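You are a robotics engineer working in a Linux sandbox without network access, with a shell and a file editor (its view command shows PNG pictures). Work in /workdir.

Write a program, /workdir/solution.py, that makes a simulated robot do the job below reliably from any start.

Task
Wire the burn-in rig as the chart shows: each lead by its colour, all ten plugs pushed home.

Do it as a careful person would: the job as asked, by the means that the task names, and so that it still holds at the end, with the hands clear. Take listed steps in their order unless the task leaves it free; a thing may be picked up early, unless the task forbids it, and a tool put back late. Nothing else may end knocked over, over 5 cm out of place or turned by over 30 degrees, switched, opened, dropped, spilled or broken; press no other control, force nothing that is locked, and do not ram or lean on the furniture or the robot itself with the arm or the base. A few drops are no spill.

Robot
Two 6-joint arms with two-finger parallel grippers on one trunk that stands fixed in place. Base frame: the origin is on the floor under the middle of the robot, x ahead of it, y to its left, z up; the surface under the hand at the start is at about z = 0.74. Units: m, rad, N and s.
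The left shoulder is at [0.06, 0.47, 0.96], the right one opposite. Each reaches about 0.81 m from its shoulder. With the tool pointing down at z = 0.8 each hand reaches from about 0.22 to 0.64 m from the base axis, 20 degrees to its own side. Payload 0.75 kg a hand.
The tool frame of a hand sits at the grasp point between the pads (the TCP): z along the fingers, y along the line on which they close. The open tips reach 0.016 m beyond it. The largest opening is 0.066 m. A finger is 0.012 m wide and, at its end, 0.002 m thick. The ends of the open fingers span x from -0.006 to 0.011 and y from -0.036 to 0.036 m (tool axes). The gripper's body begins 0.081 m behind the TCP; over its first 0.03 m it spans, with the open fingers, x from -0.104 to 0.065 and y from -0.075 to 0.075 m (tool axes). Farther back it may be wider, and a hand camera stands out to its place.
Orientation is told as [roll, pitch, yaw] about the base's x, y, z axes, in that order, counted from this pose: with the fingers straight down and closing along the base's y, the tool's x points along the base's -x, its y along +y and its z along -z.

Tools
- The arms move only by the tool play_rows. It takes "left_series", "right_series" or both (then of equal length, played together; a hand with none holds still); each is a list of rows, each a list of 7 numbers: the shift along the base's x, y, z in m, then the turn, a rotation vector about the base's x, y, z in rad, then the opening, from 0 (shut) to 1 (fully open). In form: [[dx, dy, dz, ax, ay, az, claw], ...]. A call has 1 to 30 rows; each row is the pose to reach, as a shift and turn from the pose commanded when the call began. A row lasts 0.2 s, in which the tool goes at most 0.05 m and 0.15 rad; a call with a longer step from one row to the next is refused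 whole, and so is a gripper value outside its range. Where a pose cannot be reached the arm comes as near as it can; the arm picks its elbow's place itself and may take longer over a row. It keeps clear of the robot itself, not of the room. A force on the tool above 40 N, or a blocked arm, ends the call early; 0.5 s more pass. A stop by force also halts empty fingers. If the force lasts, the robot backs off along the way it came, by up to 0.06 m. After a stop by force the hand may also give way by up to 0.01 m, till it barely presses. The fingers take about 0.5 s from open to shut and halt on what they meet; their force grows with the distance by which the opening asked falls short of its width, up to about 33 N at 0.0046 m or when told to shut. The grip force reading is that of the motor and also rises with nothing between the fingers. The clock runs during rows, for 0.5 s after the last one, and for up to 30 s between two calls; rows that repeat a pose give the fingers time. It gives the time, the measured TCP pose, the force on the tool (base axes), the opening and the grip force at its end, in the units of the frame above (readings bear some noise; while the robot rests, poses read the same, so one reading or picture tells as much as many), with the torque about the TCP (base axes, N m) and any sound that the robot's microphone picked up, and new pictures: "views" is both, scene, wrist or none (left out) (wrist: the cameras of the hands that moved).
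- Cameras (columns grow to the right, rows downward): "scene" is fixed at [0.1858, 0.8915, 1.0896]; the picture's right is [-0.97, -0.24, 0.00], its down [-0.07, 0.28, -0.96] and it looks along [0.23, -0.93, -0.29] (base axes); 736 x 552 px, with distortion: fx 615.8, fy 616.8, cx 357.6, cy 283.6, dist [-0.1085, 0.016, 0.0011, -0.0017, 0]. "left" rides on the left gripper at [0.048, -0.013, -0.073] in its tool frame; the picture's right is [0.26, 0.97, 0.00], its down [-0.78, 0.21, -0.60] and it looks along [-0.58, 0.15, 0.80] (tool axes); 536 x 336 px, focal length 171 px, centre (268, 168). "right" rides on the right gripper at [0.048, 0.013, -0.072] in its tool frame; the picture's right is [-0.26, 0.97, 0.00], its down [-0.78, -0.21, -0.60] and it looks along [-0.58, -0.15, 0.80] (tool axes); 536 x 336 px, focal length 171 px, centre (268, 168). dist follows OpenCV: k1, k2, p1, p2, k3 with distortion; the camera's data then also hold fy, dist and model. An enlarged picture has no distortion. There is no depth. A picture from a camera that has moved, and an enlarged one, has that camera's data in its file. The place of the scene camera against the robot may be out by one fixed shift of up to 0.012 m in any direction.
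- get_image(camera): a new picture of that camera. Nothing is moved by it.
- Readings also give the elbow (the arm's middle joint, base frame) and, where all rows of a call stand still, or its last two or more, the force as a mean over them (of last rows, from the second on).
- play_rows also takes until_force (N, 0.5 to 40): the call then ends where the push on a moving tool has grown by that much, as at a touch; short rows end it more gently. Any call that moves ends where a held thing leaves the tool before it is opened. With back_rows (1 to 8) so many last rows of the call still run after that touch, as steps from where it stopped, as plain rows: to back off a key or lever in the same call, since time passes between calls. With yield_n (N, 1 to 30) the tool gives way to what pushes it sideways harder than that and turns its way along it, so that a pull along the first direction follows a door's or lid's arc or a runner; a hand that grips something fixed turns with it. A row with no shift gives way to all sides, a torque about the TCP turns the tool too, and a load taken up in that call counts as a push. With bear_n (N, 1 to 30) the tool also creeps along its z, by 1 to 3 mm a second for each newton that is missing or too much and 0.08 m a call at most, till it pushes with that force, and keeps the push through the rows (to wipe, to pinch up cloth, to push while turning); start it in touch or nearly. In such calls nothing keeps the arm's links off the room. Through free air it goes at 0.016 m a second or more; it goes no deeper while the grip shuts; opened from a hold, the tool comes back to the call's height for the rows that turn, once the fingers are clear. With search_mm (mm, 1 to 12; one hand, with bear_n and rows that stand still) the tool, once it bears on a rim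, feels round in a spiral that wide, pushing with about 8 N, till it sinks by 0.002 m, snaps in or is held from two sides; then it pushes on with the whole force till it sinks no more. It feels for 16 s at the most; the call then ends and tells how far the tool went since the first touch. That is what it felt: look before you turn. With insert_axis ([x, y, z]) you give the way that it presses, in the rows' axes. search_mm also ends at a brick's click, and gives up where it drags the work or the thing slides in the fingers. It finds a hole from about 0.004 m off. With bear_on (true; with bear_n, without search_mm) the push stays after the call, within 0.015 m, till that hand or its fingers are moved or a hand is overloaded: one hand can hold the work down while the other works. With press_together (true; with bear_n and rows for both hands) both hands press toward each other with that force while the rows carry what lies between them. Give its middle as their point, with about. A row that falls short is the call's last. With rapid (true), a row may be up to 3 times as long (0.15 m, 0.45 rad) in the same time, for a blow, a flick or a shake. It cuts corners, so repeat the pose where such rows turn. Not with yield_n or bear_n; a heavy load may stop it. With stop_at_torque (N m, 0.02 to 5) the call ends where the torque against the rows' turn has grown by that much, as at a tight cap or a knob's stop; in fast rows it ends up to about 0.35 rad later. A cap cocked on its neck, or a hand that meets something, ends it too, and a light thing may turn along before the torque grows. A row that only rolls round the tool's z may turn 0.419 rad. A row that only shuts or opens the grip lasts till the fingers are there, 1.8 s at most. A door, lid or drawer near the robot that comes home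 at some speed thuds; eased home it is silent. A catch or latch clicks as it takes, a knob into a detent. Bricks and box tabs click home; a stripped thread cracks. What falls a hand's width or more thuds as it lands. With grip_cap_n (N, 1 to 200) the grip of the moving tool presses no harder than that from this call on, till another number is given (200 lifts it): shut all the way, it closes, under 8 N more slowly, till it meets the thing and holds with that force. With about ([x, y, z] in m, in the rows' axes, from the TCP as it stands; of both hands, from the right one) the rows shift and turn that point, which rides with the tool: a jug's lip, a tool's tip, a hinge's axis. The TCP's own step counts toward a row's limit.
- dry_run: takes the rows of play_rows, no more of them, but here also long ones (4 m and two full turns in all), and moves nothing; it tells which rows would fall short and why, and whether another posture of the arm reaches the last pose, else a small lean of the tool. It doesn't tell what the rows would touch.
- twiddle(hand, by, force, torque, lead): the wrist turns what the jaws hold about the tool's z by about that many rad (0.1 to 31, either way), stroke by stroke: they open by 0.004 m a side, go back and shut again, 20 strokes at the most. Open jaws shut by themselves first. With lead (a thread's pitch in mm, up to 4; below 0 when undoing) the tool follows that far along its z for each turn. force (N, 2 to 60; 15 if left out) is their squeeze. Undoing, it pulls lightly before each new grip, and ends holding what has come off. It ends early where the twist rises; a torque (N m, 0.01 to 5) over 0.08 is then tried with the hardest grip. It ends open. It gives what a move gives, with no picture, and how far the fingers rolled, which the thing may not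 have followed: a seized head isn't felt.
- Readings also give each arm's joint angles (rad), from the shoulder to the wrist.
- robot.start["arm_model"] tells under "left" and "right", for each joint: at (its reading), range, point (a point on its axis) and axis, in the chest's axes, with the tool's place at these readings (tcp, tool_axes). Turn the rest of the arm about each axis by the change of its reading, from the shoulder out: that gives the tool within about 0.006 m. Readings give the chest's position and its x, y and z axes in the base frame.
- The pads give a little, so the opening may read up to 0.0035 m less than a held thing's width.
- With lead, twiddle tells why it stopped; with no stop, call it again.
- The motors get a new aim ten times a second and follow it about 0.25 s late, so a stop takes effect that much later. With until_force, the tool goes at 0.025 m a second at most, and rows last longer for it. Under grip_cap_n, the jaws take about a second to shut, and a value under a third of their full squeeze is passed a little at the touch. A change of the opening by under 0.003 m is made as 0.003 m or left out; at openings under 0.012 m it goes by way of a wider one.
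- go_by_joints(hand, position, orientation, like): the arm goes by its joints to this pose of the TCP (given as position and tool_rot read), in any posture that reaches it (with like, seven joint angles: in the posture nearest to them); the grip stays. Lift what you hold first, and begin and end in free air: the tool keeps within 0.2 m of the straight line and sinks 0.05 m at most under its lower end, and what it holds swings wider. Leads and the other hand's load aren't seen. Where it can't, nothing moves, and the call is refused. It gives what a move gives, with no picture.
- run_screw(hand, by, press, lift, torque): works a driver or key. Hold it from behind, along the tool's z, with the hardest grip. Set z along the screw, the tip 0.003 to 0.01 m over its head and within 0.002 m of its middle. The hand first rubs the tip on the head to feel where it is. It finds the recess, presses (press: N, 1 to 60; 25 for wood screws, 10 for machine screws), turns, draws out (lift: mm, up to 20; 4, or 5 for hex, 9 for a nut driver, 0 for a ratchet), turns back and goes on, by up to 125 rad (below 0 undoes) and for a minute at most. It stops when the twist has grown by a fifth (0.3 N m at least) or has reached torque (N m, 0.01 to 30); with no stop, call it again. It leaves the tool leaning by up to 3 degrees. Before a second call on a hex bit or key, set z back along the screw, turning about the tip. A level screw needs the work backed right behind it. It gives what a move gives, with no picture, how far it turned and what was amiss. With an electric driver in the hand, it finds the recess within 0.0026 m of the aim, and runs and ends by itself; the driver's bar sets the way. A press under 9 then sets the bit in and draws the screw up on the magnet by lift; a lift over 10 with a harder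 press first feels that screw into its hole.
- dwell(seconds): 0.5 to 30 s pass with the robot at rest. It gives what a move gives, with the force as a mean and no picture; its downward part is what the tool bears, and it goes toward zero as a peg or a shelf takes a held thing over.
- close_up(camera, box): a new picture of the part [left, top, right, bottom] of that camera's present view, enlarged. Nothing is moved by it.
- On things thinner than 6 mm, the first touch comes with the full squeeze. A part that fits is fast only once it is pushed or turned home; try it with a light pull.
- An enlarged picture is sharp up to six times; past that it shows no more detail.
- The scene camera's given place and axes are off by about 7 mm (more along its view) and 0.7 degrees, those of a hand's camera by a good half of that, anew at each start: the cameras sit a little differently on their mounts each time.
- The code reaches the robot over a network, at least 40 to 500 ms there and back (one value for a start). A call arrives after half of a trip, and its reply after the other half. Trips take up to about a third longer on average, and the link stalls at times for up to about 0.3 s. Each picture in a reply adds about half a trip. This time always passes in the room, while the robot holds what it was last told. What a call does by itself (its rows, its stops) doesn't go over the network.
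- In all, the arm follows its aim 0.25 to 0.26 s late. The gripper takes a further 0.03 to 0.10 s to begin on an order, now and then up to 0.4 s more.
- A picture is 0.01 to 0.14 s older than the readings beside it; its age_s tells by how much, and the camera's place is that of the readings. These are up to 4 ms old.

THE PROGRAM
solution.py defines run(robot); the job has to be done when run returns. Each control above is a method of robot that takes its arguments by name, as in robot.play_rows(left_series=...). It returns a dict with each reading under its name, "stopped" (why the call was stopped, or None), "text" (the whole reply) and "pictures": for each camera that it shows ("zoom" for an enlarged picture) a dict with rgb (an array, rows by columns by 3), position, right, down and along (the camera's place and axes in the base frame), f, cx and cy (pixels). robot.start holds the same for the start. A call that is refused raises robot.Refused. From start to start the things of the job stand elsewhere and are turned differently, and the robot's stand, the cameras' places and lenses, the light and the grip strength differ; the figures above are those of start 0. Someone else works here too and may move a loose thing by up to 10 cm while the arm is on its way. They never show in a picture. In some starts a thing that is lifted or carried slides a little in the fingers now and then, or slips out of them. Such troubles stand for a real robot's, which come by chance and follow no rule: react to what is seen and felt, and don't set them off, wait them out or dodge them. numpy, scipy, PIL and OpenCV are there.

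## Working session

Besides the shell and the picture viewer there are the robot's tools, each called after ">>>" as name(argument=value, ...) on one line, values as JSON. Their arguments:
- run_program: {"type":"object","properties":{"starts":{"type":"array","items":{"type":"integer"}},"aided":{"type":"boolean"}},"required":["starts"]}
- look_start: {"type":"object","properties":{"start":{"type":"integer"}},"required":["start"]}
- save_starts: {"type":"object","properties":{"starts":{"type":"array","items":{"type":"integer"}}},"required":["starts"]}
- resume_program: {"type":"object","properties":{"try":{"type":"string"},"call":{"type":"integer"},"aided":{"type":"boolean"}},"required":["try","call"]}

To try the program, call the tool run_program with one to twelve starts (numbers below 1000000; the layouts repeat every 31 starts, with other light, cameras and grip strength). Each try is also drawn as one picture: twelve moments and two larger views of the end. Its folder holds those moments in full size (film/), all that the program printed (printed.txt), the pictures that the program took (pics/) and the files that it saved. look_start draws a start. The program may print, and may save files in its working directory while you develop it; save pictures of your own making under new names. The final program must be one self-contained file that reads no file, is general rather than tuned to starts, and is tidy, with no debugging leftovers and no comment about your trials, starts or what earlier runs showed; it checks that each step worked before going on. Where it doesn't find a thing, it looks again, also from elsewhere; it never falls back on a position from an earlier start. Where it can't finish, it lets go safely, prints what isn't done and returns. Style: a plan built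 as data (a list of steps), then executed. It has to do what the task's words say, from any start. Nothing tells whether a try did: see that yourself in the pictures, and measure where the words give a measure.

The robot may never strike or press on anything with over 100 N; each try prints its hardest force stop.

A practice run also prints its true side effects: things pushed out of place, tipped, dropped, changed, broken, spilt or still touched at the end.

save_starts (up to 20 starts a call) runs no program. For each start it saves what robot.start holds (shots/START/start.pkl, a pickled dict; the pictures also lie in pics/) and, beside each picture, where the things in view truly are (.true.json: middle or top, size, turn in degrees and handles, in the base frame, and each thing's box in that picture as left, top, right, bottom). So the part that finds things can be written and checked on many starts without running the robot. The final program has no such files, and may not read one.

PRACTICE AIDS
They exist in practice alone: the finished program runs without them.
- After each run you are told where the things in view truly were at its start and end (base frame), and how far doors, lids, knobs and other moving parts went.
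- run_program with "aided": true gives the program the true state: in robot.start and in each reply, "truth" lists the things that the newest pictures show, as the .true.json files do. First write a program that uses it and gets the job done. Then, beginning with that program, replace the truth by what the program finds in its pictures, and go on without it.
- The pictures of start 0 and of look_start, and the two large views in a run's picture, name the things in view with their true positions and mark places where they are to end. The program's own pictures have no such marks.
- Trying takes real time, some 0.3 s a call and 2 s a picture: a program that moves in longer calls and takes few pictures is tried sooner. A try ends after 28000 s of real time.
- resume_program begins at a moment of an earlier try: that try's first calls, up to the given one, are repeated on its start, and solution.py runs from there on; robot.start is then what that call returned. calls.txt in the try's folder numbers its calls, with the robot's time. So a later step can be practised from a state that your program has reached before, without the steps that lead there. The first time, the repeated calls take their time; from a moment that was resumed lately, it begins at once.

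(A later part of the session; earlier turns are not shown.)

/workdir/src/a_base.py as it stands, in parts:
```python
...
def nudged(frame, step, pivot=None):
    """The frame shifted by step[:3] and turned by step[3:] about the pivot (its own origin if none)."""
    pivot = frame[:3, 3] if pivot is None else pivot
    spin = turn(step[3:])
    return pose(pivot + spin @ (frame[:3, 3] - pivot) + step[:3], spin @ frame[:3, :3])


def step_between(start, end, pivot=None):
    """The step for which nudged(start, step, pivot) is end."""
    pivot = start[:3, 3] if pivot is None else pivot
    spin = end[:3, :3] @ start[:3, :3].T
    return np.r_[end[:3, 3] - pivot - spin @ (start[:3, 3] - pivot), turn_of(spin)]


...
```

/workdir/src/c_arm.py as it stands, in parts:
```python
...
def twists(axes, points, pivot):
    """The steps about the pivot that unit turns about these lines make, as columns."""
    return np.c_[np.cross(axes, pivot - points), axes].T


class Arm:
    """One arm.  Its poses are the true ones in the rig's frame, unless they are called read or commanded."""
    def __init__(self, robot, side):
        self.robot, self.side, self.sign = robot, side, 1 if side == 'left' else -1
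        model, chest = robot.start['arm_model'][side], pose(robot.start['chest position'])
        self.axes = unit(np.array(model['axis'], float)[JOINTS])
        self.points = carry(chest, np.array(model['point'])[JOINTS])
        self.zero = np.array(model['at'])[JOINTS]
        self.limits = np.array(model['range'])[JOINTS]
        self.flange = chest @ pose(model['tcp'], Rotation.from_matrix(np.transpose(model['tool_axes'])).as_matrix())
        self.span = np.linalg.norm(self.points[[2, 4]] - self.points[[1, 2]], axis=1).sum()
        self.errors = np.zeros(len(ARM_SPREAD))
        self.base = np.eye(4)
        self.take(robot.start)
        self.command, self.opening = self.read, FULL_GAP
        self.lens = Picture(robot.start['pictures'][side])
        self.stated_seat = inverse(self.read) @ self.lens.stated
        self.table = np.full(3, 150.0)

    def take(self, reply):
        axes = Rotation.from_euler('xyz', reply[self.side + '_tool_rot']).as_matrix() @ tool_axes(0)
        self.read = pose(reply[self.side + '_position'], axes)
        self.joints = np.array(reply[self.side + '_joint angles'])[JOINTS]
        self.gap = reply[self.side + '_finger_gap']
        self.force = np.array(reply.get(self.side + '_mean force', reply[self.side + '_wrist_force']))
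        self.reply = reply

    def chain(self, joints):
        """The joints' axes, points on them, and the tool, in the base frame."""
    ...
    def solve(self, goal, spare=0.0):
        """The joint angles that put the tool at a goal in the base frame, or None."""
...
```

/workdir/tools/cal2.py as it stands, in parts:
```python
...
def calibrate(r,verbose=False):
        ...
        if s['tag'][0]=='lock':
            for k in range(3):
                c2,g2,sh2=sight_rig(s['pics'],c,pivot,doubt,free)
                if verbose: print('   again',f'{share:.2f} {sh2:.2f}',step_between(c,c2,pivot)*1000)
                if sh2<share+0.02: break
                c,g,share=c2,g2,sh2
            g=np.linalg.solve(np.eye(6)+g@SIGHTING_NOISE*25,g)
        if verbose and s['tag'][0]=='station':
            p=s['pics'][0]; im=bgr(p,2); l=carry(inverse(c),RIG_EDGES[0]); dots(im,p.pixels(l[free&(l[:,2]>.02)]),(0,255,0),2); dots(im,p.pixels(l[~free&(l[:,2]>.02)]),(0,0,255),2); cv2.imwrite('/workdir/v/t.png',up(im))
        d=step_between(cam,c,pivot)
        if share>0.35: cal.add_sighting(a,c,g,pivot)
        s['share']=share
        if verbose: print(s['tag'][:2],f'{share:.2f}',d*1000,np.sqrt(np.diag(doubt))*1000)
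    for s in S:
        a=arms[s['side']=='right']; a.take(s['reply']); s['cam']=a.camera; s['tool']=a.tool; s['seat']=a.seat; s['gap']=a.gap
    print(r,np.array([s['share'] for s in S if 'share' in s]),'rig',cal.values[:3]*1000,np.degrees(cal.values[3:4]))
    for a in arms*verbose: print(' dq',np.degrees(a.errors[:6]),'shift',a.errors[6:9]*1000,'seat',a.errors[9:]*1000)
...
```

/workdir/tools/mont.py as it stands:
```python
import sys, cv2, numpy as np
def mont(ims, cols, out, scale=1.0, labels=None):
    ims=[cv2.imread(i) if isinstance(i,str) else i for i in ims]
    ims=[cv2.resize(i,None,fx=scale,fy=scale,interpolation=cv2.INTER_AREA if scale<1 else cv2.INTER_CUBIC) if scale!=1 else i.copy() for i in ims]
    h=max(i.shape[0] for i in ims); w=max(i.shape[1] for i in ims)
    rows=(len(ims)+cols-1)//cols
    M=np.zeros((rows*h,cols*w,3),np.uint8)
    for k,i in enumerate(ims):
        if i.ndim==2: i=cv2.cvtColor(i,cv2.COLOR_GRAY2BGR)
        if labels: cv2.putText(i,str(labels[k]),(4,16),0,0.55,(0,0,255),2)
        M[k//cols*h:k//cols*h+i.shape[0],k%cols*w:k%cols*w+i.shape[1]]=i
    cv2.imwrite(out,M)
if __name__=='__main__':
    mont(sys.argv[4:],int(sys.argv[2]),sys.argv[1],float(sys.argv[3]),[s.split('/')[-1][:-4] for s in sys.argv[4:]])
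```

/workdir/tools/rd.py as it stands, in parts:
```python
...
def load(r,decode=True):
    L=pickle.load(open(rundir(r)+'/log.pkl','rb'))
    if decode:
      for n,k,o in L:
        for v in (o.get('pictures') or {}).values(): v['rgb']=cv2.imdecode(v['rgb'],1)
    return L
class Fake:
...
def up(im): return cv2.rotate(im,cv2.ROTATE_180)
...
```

```bash
cd /workdir && grep -v -E "spot|sight 0\.[6-9]|sight 0.00" runs/012_start15/trace.txt | cut -c1-210 | head -190
```

```text
  15 #7 seat 201 [ 1.1 -2.5 -2.4 -7.4 -0.1 -4.7]
  19 #10 lock 0.94
  59 #30 seat 186 [ 0.1 -1.5 1.4 -4.5 -7.1 8.7]
  64 #33 lock 0.95
  90 #47 TRY blue SOURCE 2
  99 #50 GRIP [-17.5 270.1 5.2] 94.38 (left relay 38.00 0.20 3.14 -0.43 12.00) 14.91 ([-108. 59. 6.] 90.00)
 108 #53 not there
 108 #53 TRY blue SOURCE 2
 116 #56 GRIP [-17.3 269.8 5.1] 94.28 (left relay 50.00 0.20 3.14 -0.43 7.00) 17.28 ([-108. 59. 6.] 90.00)
 126 #59 not there
 126 #59 TRY blue SOURCE 2
 134 #62 GRIP [-17.2 270.1 5.1] 94.19 (left relay 38.00 0.20 3.14 -0.43 12.00) 20.17 ([-108. 59. 6.] 90.00)
 143 #65 not there
 143 #65 TRY blue SOURCE 2
 152 #68 GRIP [-17.5 270. 5.2] 94.17 (left relay 50.00 0.20 3.14 -0.43 7.00) 22.28 ([-108. 59. 6.] 90.00)
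 161 #71 not there
 161 #71 TRY blue SOURCE 2
 169 #74 GRIP [-17.7 269.8 5.2] 94.20 (left relay 38.00 0.20 3.14 -0.43 12.00) 24.48 ([-108. 59. 6.] 90.00)
 178 #77 not there
 178 #77 TRY blue SOURCE 2
 187 #80 GRIP [-17.2 270.4 5.1] 94.22 (left relay 50.00 0.20 3.14 -0.43 7.00) 27.28 ([-108. 59. 6.] 90.00)
 196 #83 not there
 196 #83 TRY blue SOURCE 2
 205 #86 GRIP [-17.5 269.8 5.1] 94.23 (left relay 38.00 0.20 3.14 -0.43 12.00) 29.86 ([-108. 59. 6.] 90.00)
 214 #89 not there
 214 #89 TRY blue SOURCE 2
 222 #92 GRIP [-17.1 270.3 5.2] 94.52 (left relay 50.00 0.20 3.14 -0.43 7.00) 32.28 ([-108. 59. 6.] 90.00)
 231 #95 not there
 231 #95 TRY blue SOURCE 2
 240 #98 GRIP [-17.2 270.2 5.1] 94.23 (left relay 38.00 0.20 3.14 -0.43 12.00) 35.23 ([-108. 59. 6.] 90.00)
 249 #101 not there
 249 #101 TRY blue SOURCE 2
 257 #104 GRIP [-17.6 269.9 5.1] 94.21 (left relay 50.00 0.20 3.14 -0.43 7.00) 37.28 ([-108. 59. 6.] 90.00)
 266 #107 not there
 266 #107 TRY yellow DOCK B
 275 #110 GRIP [-50.7 360.8 5.6] 88.24 (left direct 14.00 0.27 0 0 12.00) 1.36 False
 293 #112 lowered [ 2.6 -1.3 1.5 -6.6 -11.4 0.1]
 295 #112 gripped 18.90
 300 #125 held 0.90 [ -0.4 -0. 0.1 17.5 -13.2 1.3]
 304 #129 held 0.93 [-0. -0.1 0.1 -2.8 -3.1 -2.7]
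 306 #131 held 0.94 [-0.1 -0. 0.2 1.2 -1.6 0.4]
 312 #131 before [-11.4 0.5 0.5 1.6 2.4 -1.4]
 330 #131 press None None [-13.5 5.3 2.6] 18.90
 330 #131 no snap [ -2.9 -0.6 1.5 48.6 49.7 -23. ]
 348 #131 press stopped in row 3 (left hand): the force on the tool passed its limit at 40 N (the readings are from after the stop); the commanded pose is now the measured one snap [-15.8 4.8 0.1] 18.90
 353 #141 home? DOCK B 0.94 [ 0.8 0.2 0.7 1.3 8.8 -15.3]
 353 #141 SEATED DOCK B
 353 #141 TRY yellow SOURCE 1
 362 #144 GRIP [ -67.2 -131.9 5.8] -106.63 (right relay 50.00 0.00 0 0 12.00) 18.15 ([-120. -104. 6.] -90.00)
 378 #146 lowered [-0.5 -2.6 8. -7.2 6.1 1. ]
 380 #146 gripped 0.00
 384 #146 TRY yellow SOURCE 1
 387 #159 GRIP [ -66.8 -132.3 6.1] -106.35 (right relay 50.00 0.00 3.14 0 12.00) 19.69 ([-120. -104. 6.] -90.00)
 403 #162 lowered [-0.1 -0.2 0.3 -1.3 2.2 0.1]
 406 #162 gripped 2.70
 409 #162 laying 2.70
 424 #162 TRY yellow SOURCE 1
 435 #183 GRIP [-115.8 -105.7 6.1] -70.45 (right relay 38.00 0.00 0 0 12.00) 12.18 ([-168. 46. 6.] -90.00)
 454 #185 lowered [0.1 0.7 0.5 0.5 1.1 1.6]
 456 #185 gripped 6.30
 461 #185 laying 6.30
 468 #185 TRY yellow SOURCE 1
 471 #202 GRIP [-158.3 43.3 5.5] -44.52 (left direct 11.00 0.27 0 0 12.00) 3.87 False
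 493 #205 lowered [-0.6 -1.1 0.9 -2.5 1.4 -5.8]
 495 #205 gripped 18.90
 499 #217 held 0.82 [ 0.2 0.3 -1.1 40.9 23.1 6.2]
 504 #222 held 0.82 [ 0.2 0.1 -0. 3.4 -15. -1.1]
 511 #227 held 0.82 [-0.1 -0.1 0.1 -6.9 -3.2 -3. ]
 517 #227 before [-9.8 -1.1 2.1 -7.9 -3. -1.6]
 536 #227 press None None [-14.2 9. 1.4] 18.90
 536 #227 no snap [ -2.7 0. -2.1 57.4 79.8 -29.3]
 553 #227 press None None [-16.9 8.3 -1.1] 18.90
 555 #236 held 0.82 [ -0.4 0.3 0.8 0.6 -85.1 8.2]
 558 #236 STOP stopped in row 3 (left hand): the force on the tool passed its limit at 40 N (the readings are from after the stop); the commanded pose is now the measured one
 558 #239 held 0.84 [ -0.3 -0.9 -0.3 -17.9 88.7 -38.2]
 563 #243 held 0.96 [ 0.2 0.2 0. -5.4 -17.9 4.7]
 569 #243 before [-10.4 -0.1 0.6 -2.6 -0.3 -2.2]
 584 #243 press stopped in row 3 (left hand): the force on the tool passed its limit at 40 N (the readings are from after the stop); the commanded pose is now the measured one snap [-14.6 8.4 4.3] 18.90
 589 #252 home? SOURCE 1 0.99 [ 0.6 -0. 0.2 5.3 8.8 -6.2]
 589 #252 SEATED SOURCE 1
 589 #252 TRY white SOURCE DC
 601 #257 GRIP [ -16.1 -359.9 6.3] -72.88 (right relay 7.00 0.40 3.14 0 12.00) 9.89 ([ -72. -344. 6.] -90.00)
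 624 #260 lowered [-1.3 -0.4 0.6 -0.5 4.7 -3.7]
 626 #260 gripped 10.70
 629 #260 laying 10.70
 638 #260 TRY white SOURCE DC
 646 #279 GRIP [ -72.8 -343.9 5.9] -87.31 (right direct 14.00 0.35 0 0 12.00) 0.72 False
 663 #281 lowered [-1. 1.1 0.6 4.1 2.4 8.1]
 665 #281 gripped 10.50
 670 #293 held 0.87 [ 0.5 0.1 -2. 0. -16. -12.1]
 674 #297 held 0.89 [ 0.3 0. -0.1 0. -15.7 5.2]
 677 #300 held 0.85 [ 0. 0. 0. 0. -11.5 2. ]
 683 #300 before [-11.1 -0. 0.1 0.9 3.9 2.3]
 698 #300 press stopped in row 3 (right hand): it sank and bears again, or is held from two sides; the commanded pose is now the measured one snap [-13.6 -4.5 2. ] 10.50
 704 #309 home? SOURCE DC 0.90 [ -1.4 -0.2 1.1 -14.5 2.5 30.5]
 704 #309 SEATED SOURCE DC
 704 #309 TRY blue DOCK D
 709 #311 GRIP [-108.4 -287. 5.5] -95.07 (right direct 14.00 0.45 0 0 12.00) 0.08 False
 727 #313 lowered [ 1.1 0.5 0.5 3.3 -1.3 2.9]
 729 #313 gripped 18.90
 734 #326 held 0.98 [ 0. 0.3 -0.9 0.9 -20.8 -0.8]
 738 #330 held 0.99 [ 0.1 -0. -0. 3.4 -1.3 0.3]
 744 #334 held 0.99 [-0.1 0. 0.1 -1.3 0.7 -0.2]
 750 #334 before [-10.6 0.3 -0.4 3. 1.5 0.7]
 756 #334 press stopped in row 3 (right hand): it sank and bears again, or is held from two sides; the commanded pose is now the measured one snap [-15.8 -2.2 4.7] 18.90
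 762 #343 home? DOCK D 0.99 [ 0.1 0.1 0.7 3.7 33.5 2. ]
 762 #343 SEATED DOCK D
 762 #343 TRY white POWER DC
 770 #346 GRIP [-119.1 354.9 5.9] 117.79 (left direct 14.00 0.35 0 0 12.00) 1.01 False
 789 #348 lowered [ 0.3 1.3 1.7 2.6 -2.1 -1.4]
 791 #348 gripped 10.70
 798 #362 held 0.89 [ 1.4 -0. -2.4 -0. 24.8 17.3]
 803 #367 held 0.85 [ -0.4 -0.1 0.3 0. -26.3 -7.7]
 808 #371 held 0.89 [-0.4 -0.1 0.3 0. 0.7 -2.1]
 814 #371 before [-12.7 0.4 -0.1 -2.1 2.8 5.3]
 819 #371 press stopped in row 3 (left hand): it sank and bears again, or is held from two sides; the commanded pose is now the measured one snap [-12.7 2.2 5.5] 10.50
 824 #380 home? POWER DC 0.95 [ 0.2 0.1 1.1 11.3 6.1 -0.6]
 824 #380 SEATED POWER DC
 824 #380 TRY red DOCK A
 829 #382 GRIP [-127. 394.7 5.5] 88.11 (left direct 14.00 0.45 0 0 12.00) 0.08 False
 841 #384 lowered [-2. 1.2 1.3 1.1 3.2 10.8]
 843 #384 gripped 18.90
 847 #392 held 0.96 [-0.1 0. -0.7 4. -8.6 11.3]
 852 #396 held 0.98 [-0.1 0. 0.1 0.5 -3.9 -0.1]
 857 #400 held 0.96 [-0.1 -0. 0.1 -0.2 -0.4 -1.2]
 863 #400 before [-9.3 0.2 0.6 1.8 -6.7 -7.2]
 870 #400 press stopped in row 3 (left hand): it sank and bears again, or is held from two sides; the commanded pose is now the measured one snap [-12.5 4.6 5.8] 18.90
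 876 #409 home? DOCK A 0.99 [ 0.3 -0.3 0.8 6.7 11.2 -7. ]
 876 #409 SEATED DOCK A
 876 #409 TRY red SOURCE 3
 884 #412 GRIP [-187.9 -161.7 5.3] -88.41 (right direct 14.00 0.45 0 0 12.00) 0.08 False
 902 #414 lowered [-0.9 2.1 0.3 6.3 2.6 0.5]
 904 #414 gripped 18.90
 906 #414 STOP stopped in row 7 (right hand): the held thing left the tool; the commanded pose is now the measured one
 906 #426 INSERT FAILED 0.00
 913 #426 laying 0.00
 927 #426 TRY red SOURCE 3
 938 #443 GRIP [-169.9 -164.6 5.4] -79.89 (right direct 14.00 0.45 0 0 12.00) 0.08 False
 951 #445 lowered [-1. 0.2 0.3 -1.7 5.9 2.8]
 954 #445 gripped 18.90
 958 #454 held 0.99 [ 0. 0.3 -0.8 8.1 -9.6 -5.7]
 962 #458 held 0.99 [-0. -0. 0. 0.6 -1.5 -0. ]
 965 #460 held 0.99 [-0.1 0. 0. 0. -0.6 0.4]
 970 #460 before [-9.5 2.7 1.2 8.2 -1. 2. ]
 981 #460 press stopped in row 3 (right hand): it sank and bears again, or is held from two sides; the commanded pose is now the measured one None [-13.1 -7.2 4.4] 18.90
 981 #460 no snap [ -3.3 -0.1 -0.1 -30.5 51. 39.9]
 995 #460 press stopped in row 3 (right hand): it sank and bears again, or is held from two sides; the commanded pose is now the measured one snap [-14.3 -6.6 4.4] 18.90
1000 #470 home? SOURCE 3 0.99 [-0.1 -0.5 0.3 -9.2 11.3 61.8]
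1000 #470 SEATED SOURCE 3
1000 #470 TRY green DOCK C
1005 #472 GRIP [-217.5 -317.5 5.3] -90.56 (right relay 14.00 0.00 0 -0.11 12.00) 9.10 ([-180. -299. 6.] -90.00)
1024 #474 lowered [ 1.9 1.1 -0.2 3.4 -10.5 -2.1]
1026 #474 gripped 18.90
1029 #474 laying 18.90
1037 #474 TRY green DOCK C
1040 #492 GRIP [-178.8 -301.9 5.1] -90.19 (right direct 14.00 0.45 0 0 12.00) 0.08 False
1059 #494 lowered [-2. -0.7 0.3 -4.8 2.7 -1.5]
1061 #494 gripped 18.90
1066 #507 held 0.99 [ -0.2 0.3 -0. 0.7 -83.3 -2.6]
1070 #511 held 0.99 [ 0. 0. -0. -0.4 -4.3 0.4]
1074 #514 held 0.99 [-0.1 0. 0.1 1.6 0.4 0.7]
1080 #514 before [-9. -0.3 0.6 0.6 -1.5 1. ]
1084 #514 press stopped in row 3 (right hand): it sank and bears again, or is held from two sides; the commanded pose is now the measured one snap [-12.9 -5. 5.3] 18.90
1090 #523 home? DOCK C 0.99 [ 0.7 0.3 0.2 -1.9 14.8 1.7]
1090 #523 SEATED DOCK C
1090 #523 TRY green SOURCE 4
1101 #528 GRIP [-220.3 273.3 5.3] 85.90 (left relay 14.00 0.00 0 0.11 12.00) 9.10 ([-132. 164. 6.] 90.00)
1114 #530 lowered [ 1.8 -0.1 0.7 -1.8 -4.2 11.1]
1116 #530 gripped 18.90
1121 #530 laying 18.90
1135 #530 TRY green SOURCE 4
1139 #549 GRIP [-125.8 166.1 5.4] 65.50 (right direct 14.00 0.45 0 0 12.00) 0.08 False
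1164 #552 lowered [-0. 2.5 -0.2 8.8 -1.3 2.6]
1167 #552 gripped 18.90
1171 #566 held 0.97 [ 0.3 0.4 -1.9 -6.8 -5.1 10.3]
1178 #572 held 0.98 [ 0. -0. 0. -0.7 -2.1 -2.4]
1182 #575 held 0.99 [-0.2 0. 0.1 0.1 1.4 -1.3]
1188 #575 before [-10.8 -0.2 0.3 -3.6 -0.5 4.7]
1196 #575 press stopped in row 3 (right hand): it sank and bears again, or is held from two sides; the commanded pose is now the measured one snap [-13.5 -7.7 4.7] 18.90
1201 #584 home? SOURCE 4 1.00 [ 0.6 0.3 0.3 -12.7 18.2 -0.9]
1201 #584 SEATED SOURCE 4
```

View /workdir/runs/012_start15/film.png

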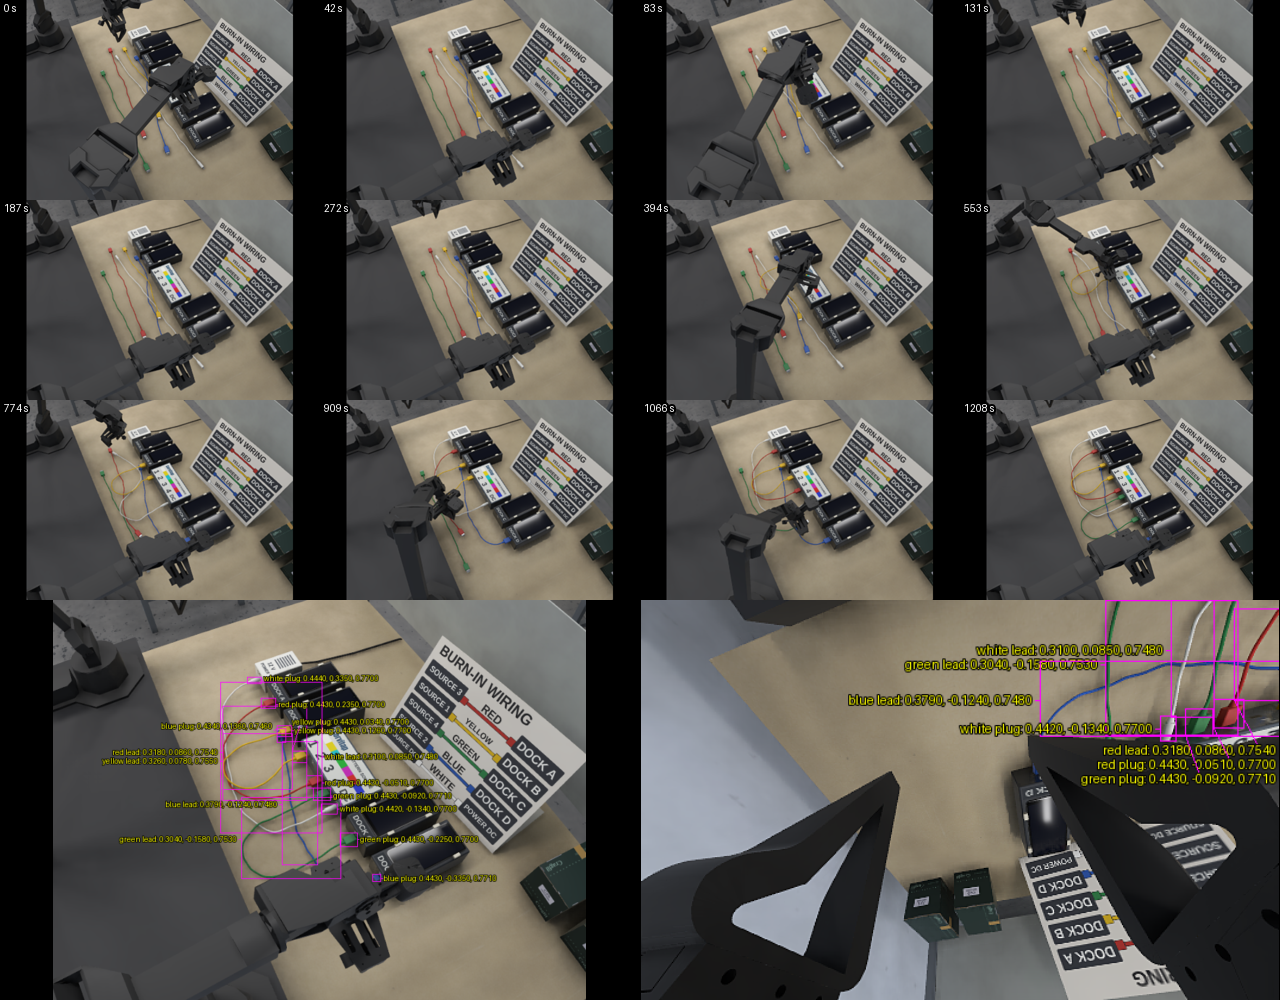

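```bash
cd /workdir && cat > tools/pic.py <<'EOF'
# usage: pic.py run:start idx idx ...   (pictures upright, with their log numbers)
from rd import *
L=load(sys.argv[1],False); ims=[]
for i in map(int,sys.argv[2:]):
    for v in L[i][2]['pictures'].values():
        im=up(cv2.imdecode(v['rgb'],1)[...,::-1].copy()); im=cv2.resize(im,(536,336)); cv2.putText(im,str(i),(4,20),0,0.7,(0,0,255),2); ims.append(im)
n=min(3,len(ims)); ims+=[np.zeros_like(ims[0])]*(-len(ims)%n)
cv2.imwrite('/workdir/v/t.png',np.vstack([np.hstack(ims[i:i+n]) for i in range(0,len(ims),n)]))
EOF
cd tools; python pic.py 12:15 50 53 144 146 183 202; grep -E " #53 | #59 " ../runs/012_start15/trace.txt
cat > stiff.py <<'EOF'
from rd import *
from c_arm import *
def ik(a,T,q):
    q=q.copy()
    for _ in range(6):
        ax,pt,t=a.chain(q); q+=np.linalg.solve(twists(ax,pt,t[:3,3]),step_between(t,T))
    return q
for r in sys.argv[1:]:
  L=load(r); arms={s:Arm(Fake(L[0][2]),s) for s in('left','right')}; D=[]; prev={}
  for n,k,o in L[1:]:
    if n!='play_rows': continue
    side='left' if 'left_series' in k else 'right'; a=arms[side]; a.take(o)
    a.command=a.read if o['stopped'] else nudged(a.command,np.array(k[side+'_series'][-1][:6]))
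    q=ik(a,a.read,a.joints); qc=ik(a,a.command,a.joints); ax,pt,t=a.chain(q)
    tau=twists(ax,pt,t[:3,3]).T@np.r_[a.force,o[side+'_moment']]
    if side in prev and not o['stopped'] and 'bear_n' not in k and np.abs(q-prev[side][2]).max()<0.03 and a.joints[4]>0.3: D.append(np.r_[qc-q-prev[side][0],tau-prev[side][1]])
    prev[side]=(qc-q,tau,q)
  D=np.array(D)
  print(r,len(D),[ (round(float(-(D[:,i]@D[:,6+i])/(D[:,i]@D[:,i])),1), round(float(np.corrcoef(D[:,i],D[:,6+i])[0,1]),2)) for i in range(6)])
EOF
python stiff.py 11:15 12:15
```

```text
 108 #53 not there
 108 #53 TRY blue SOURCE 2
 126 #59 not there
 126 #59 TRY blue SOURCE 2
11:15 112 [(53.7, -0.56), (70.9, -0.42), (131.7, -0.58), (11.5, -0.35), (74.9, -0.71), (3.4, -0.37)]
12:15 184 [(3.5, -0.04), (13.4, -0.05), (84.5, -0.27), (1.6, -0.03), (67.8, -0.46), (1.2, -0.11)]
```

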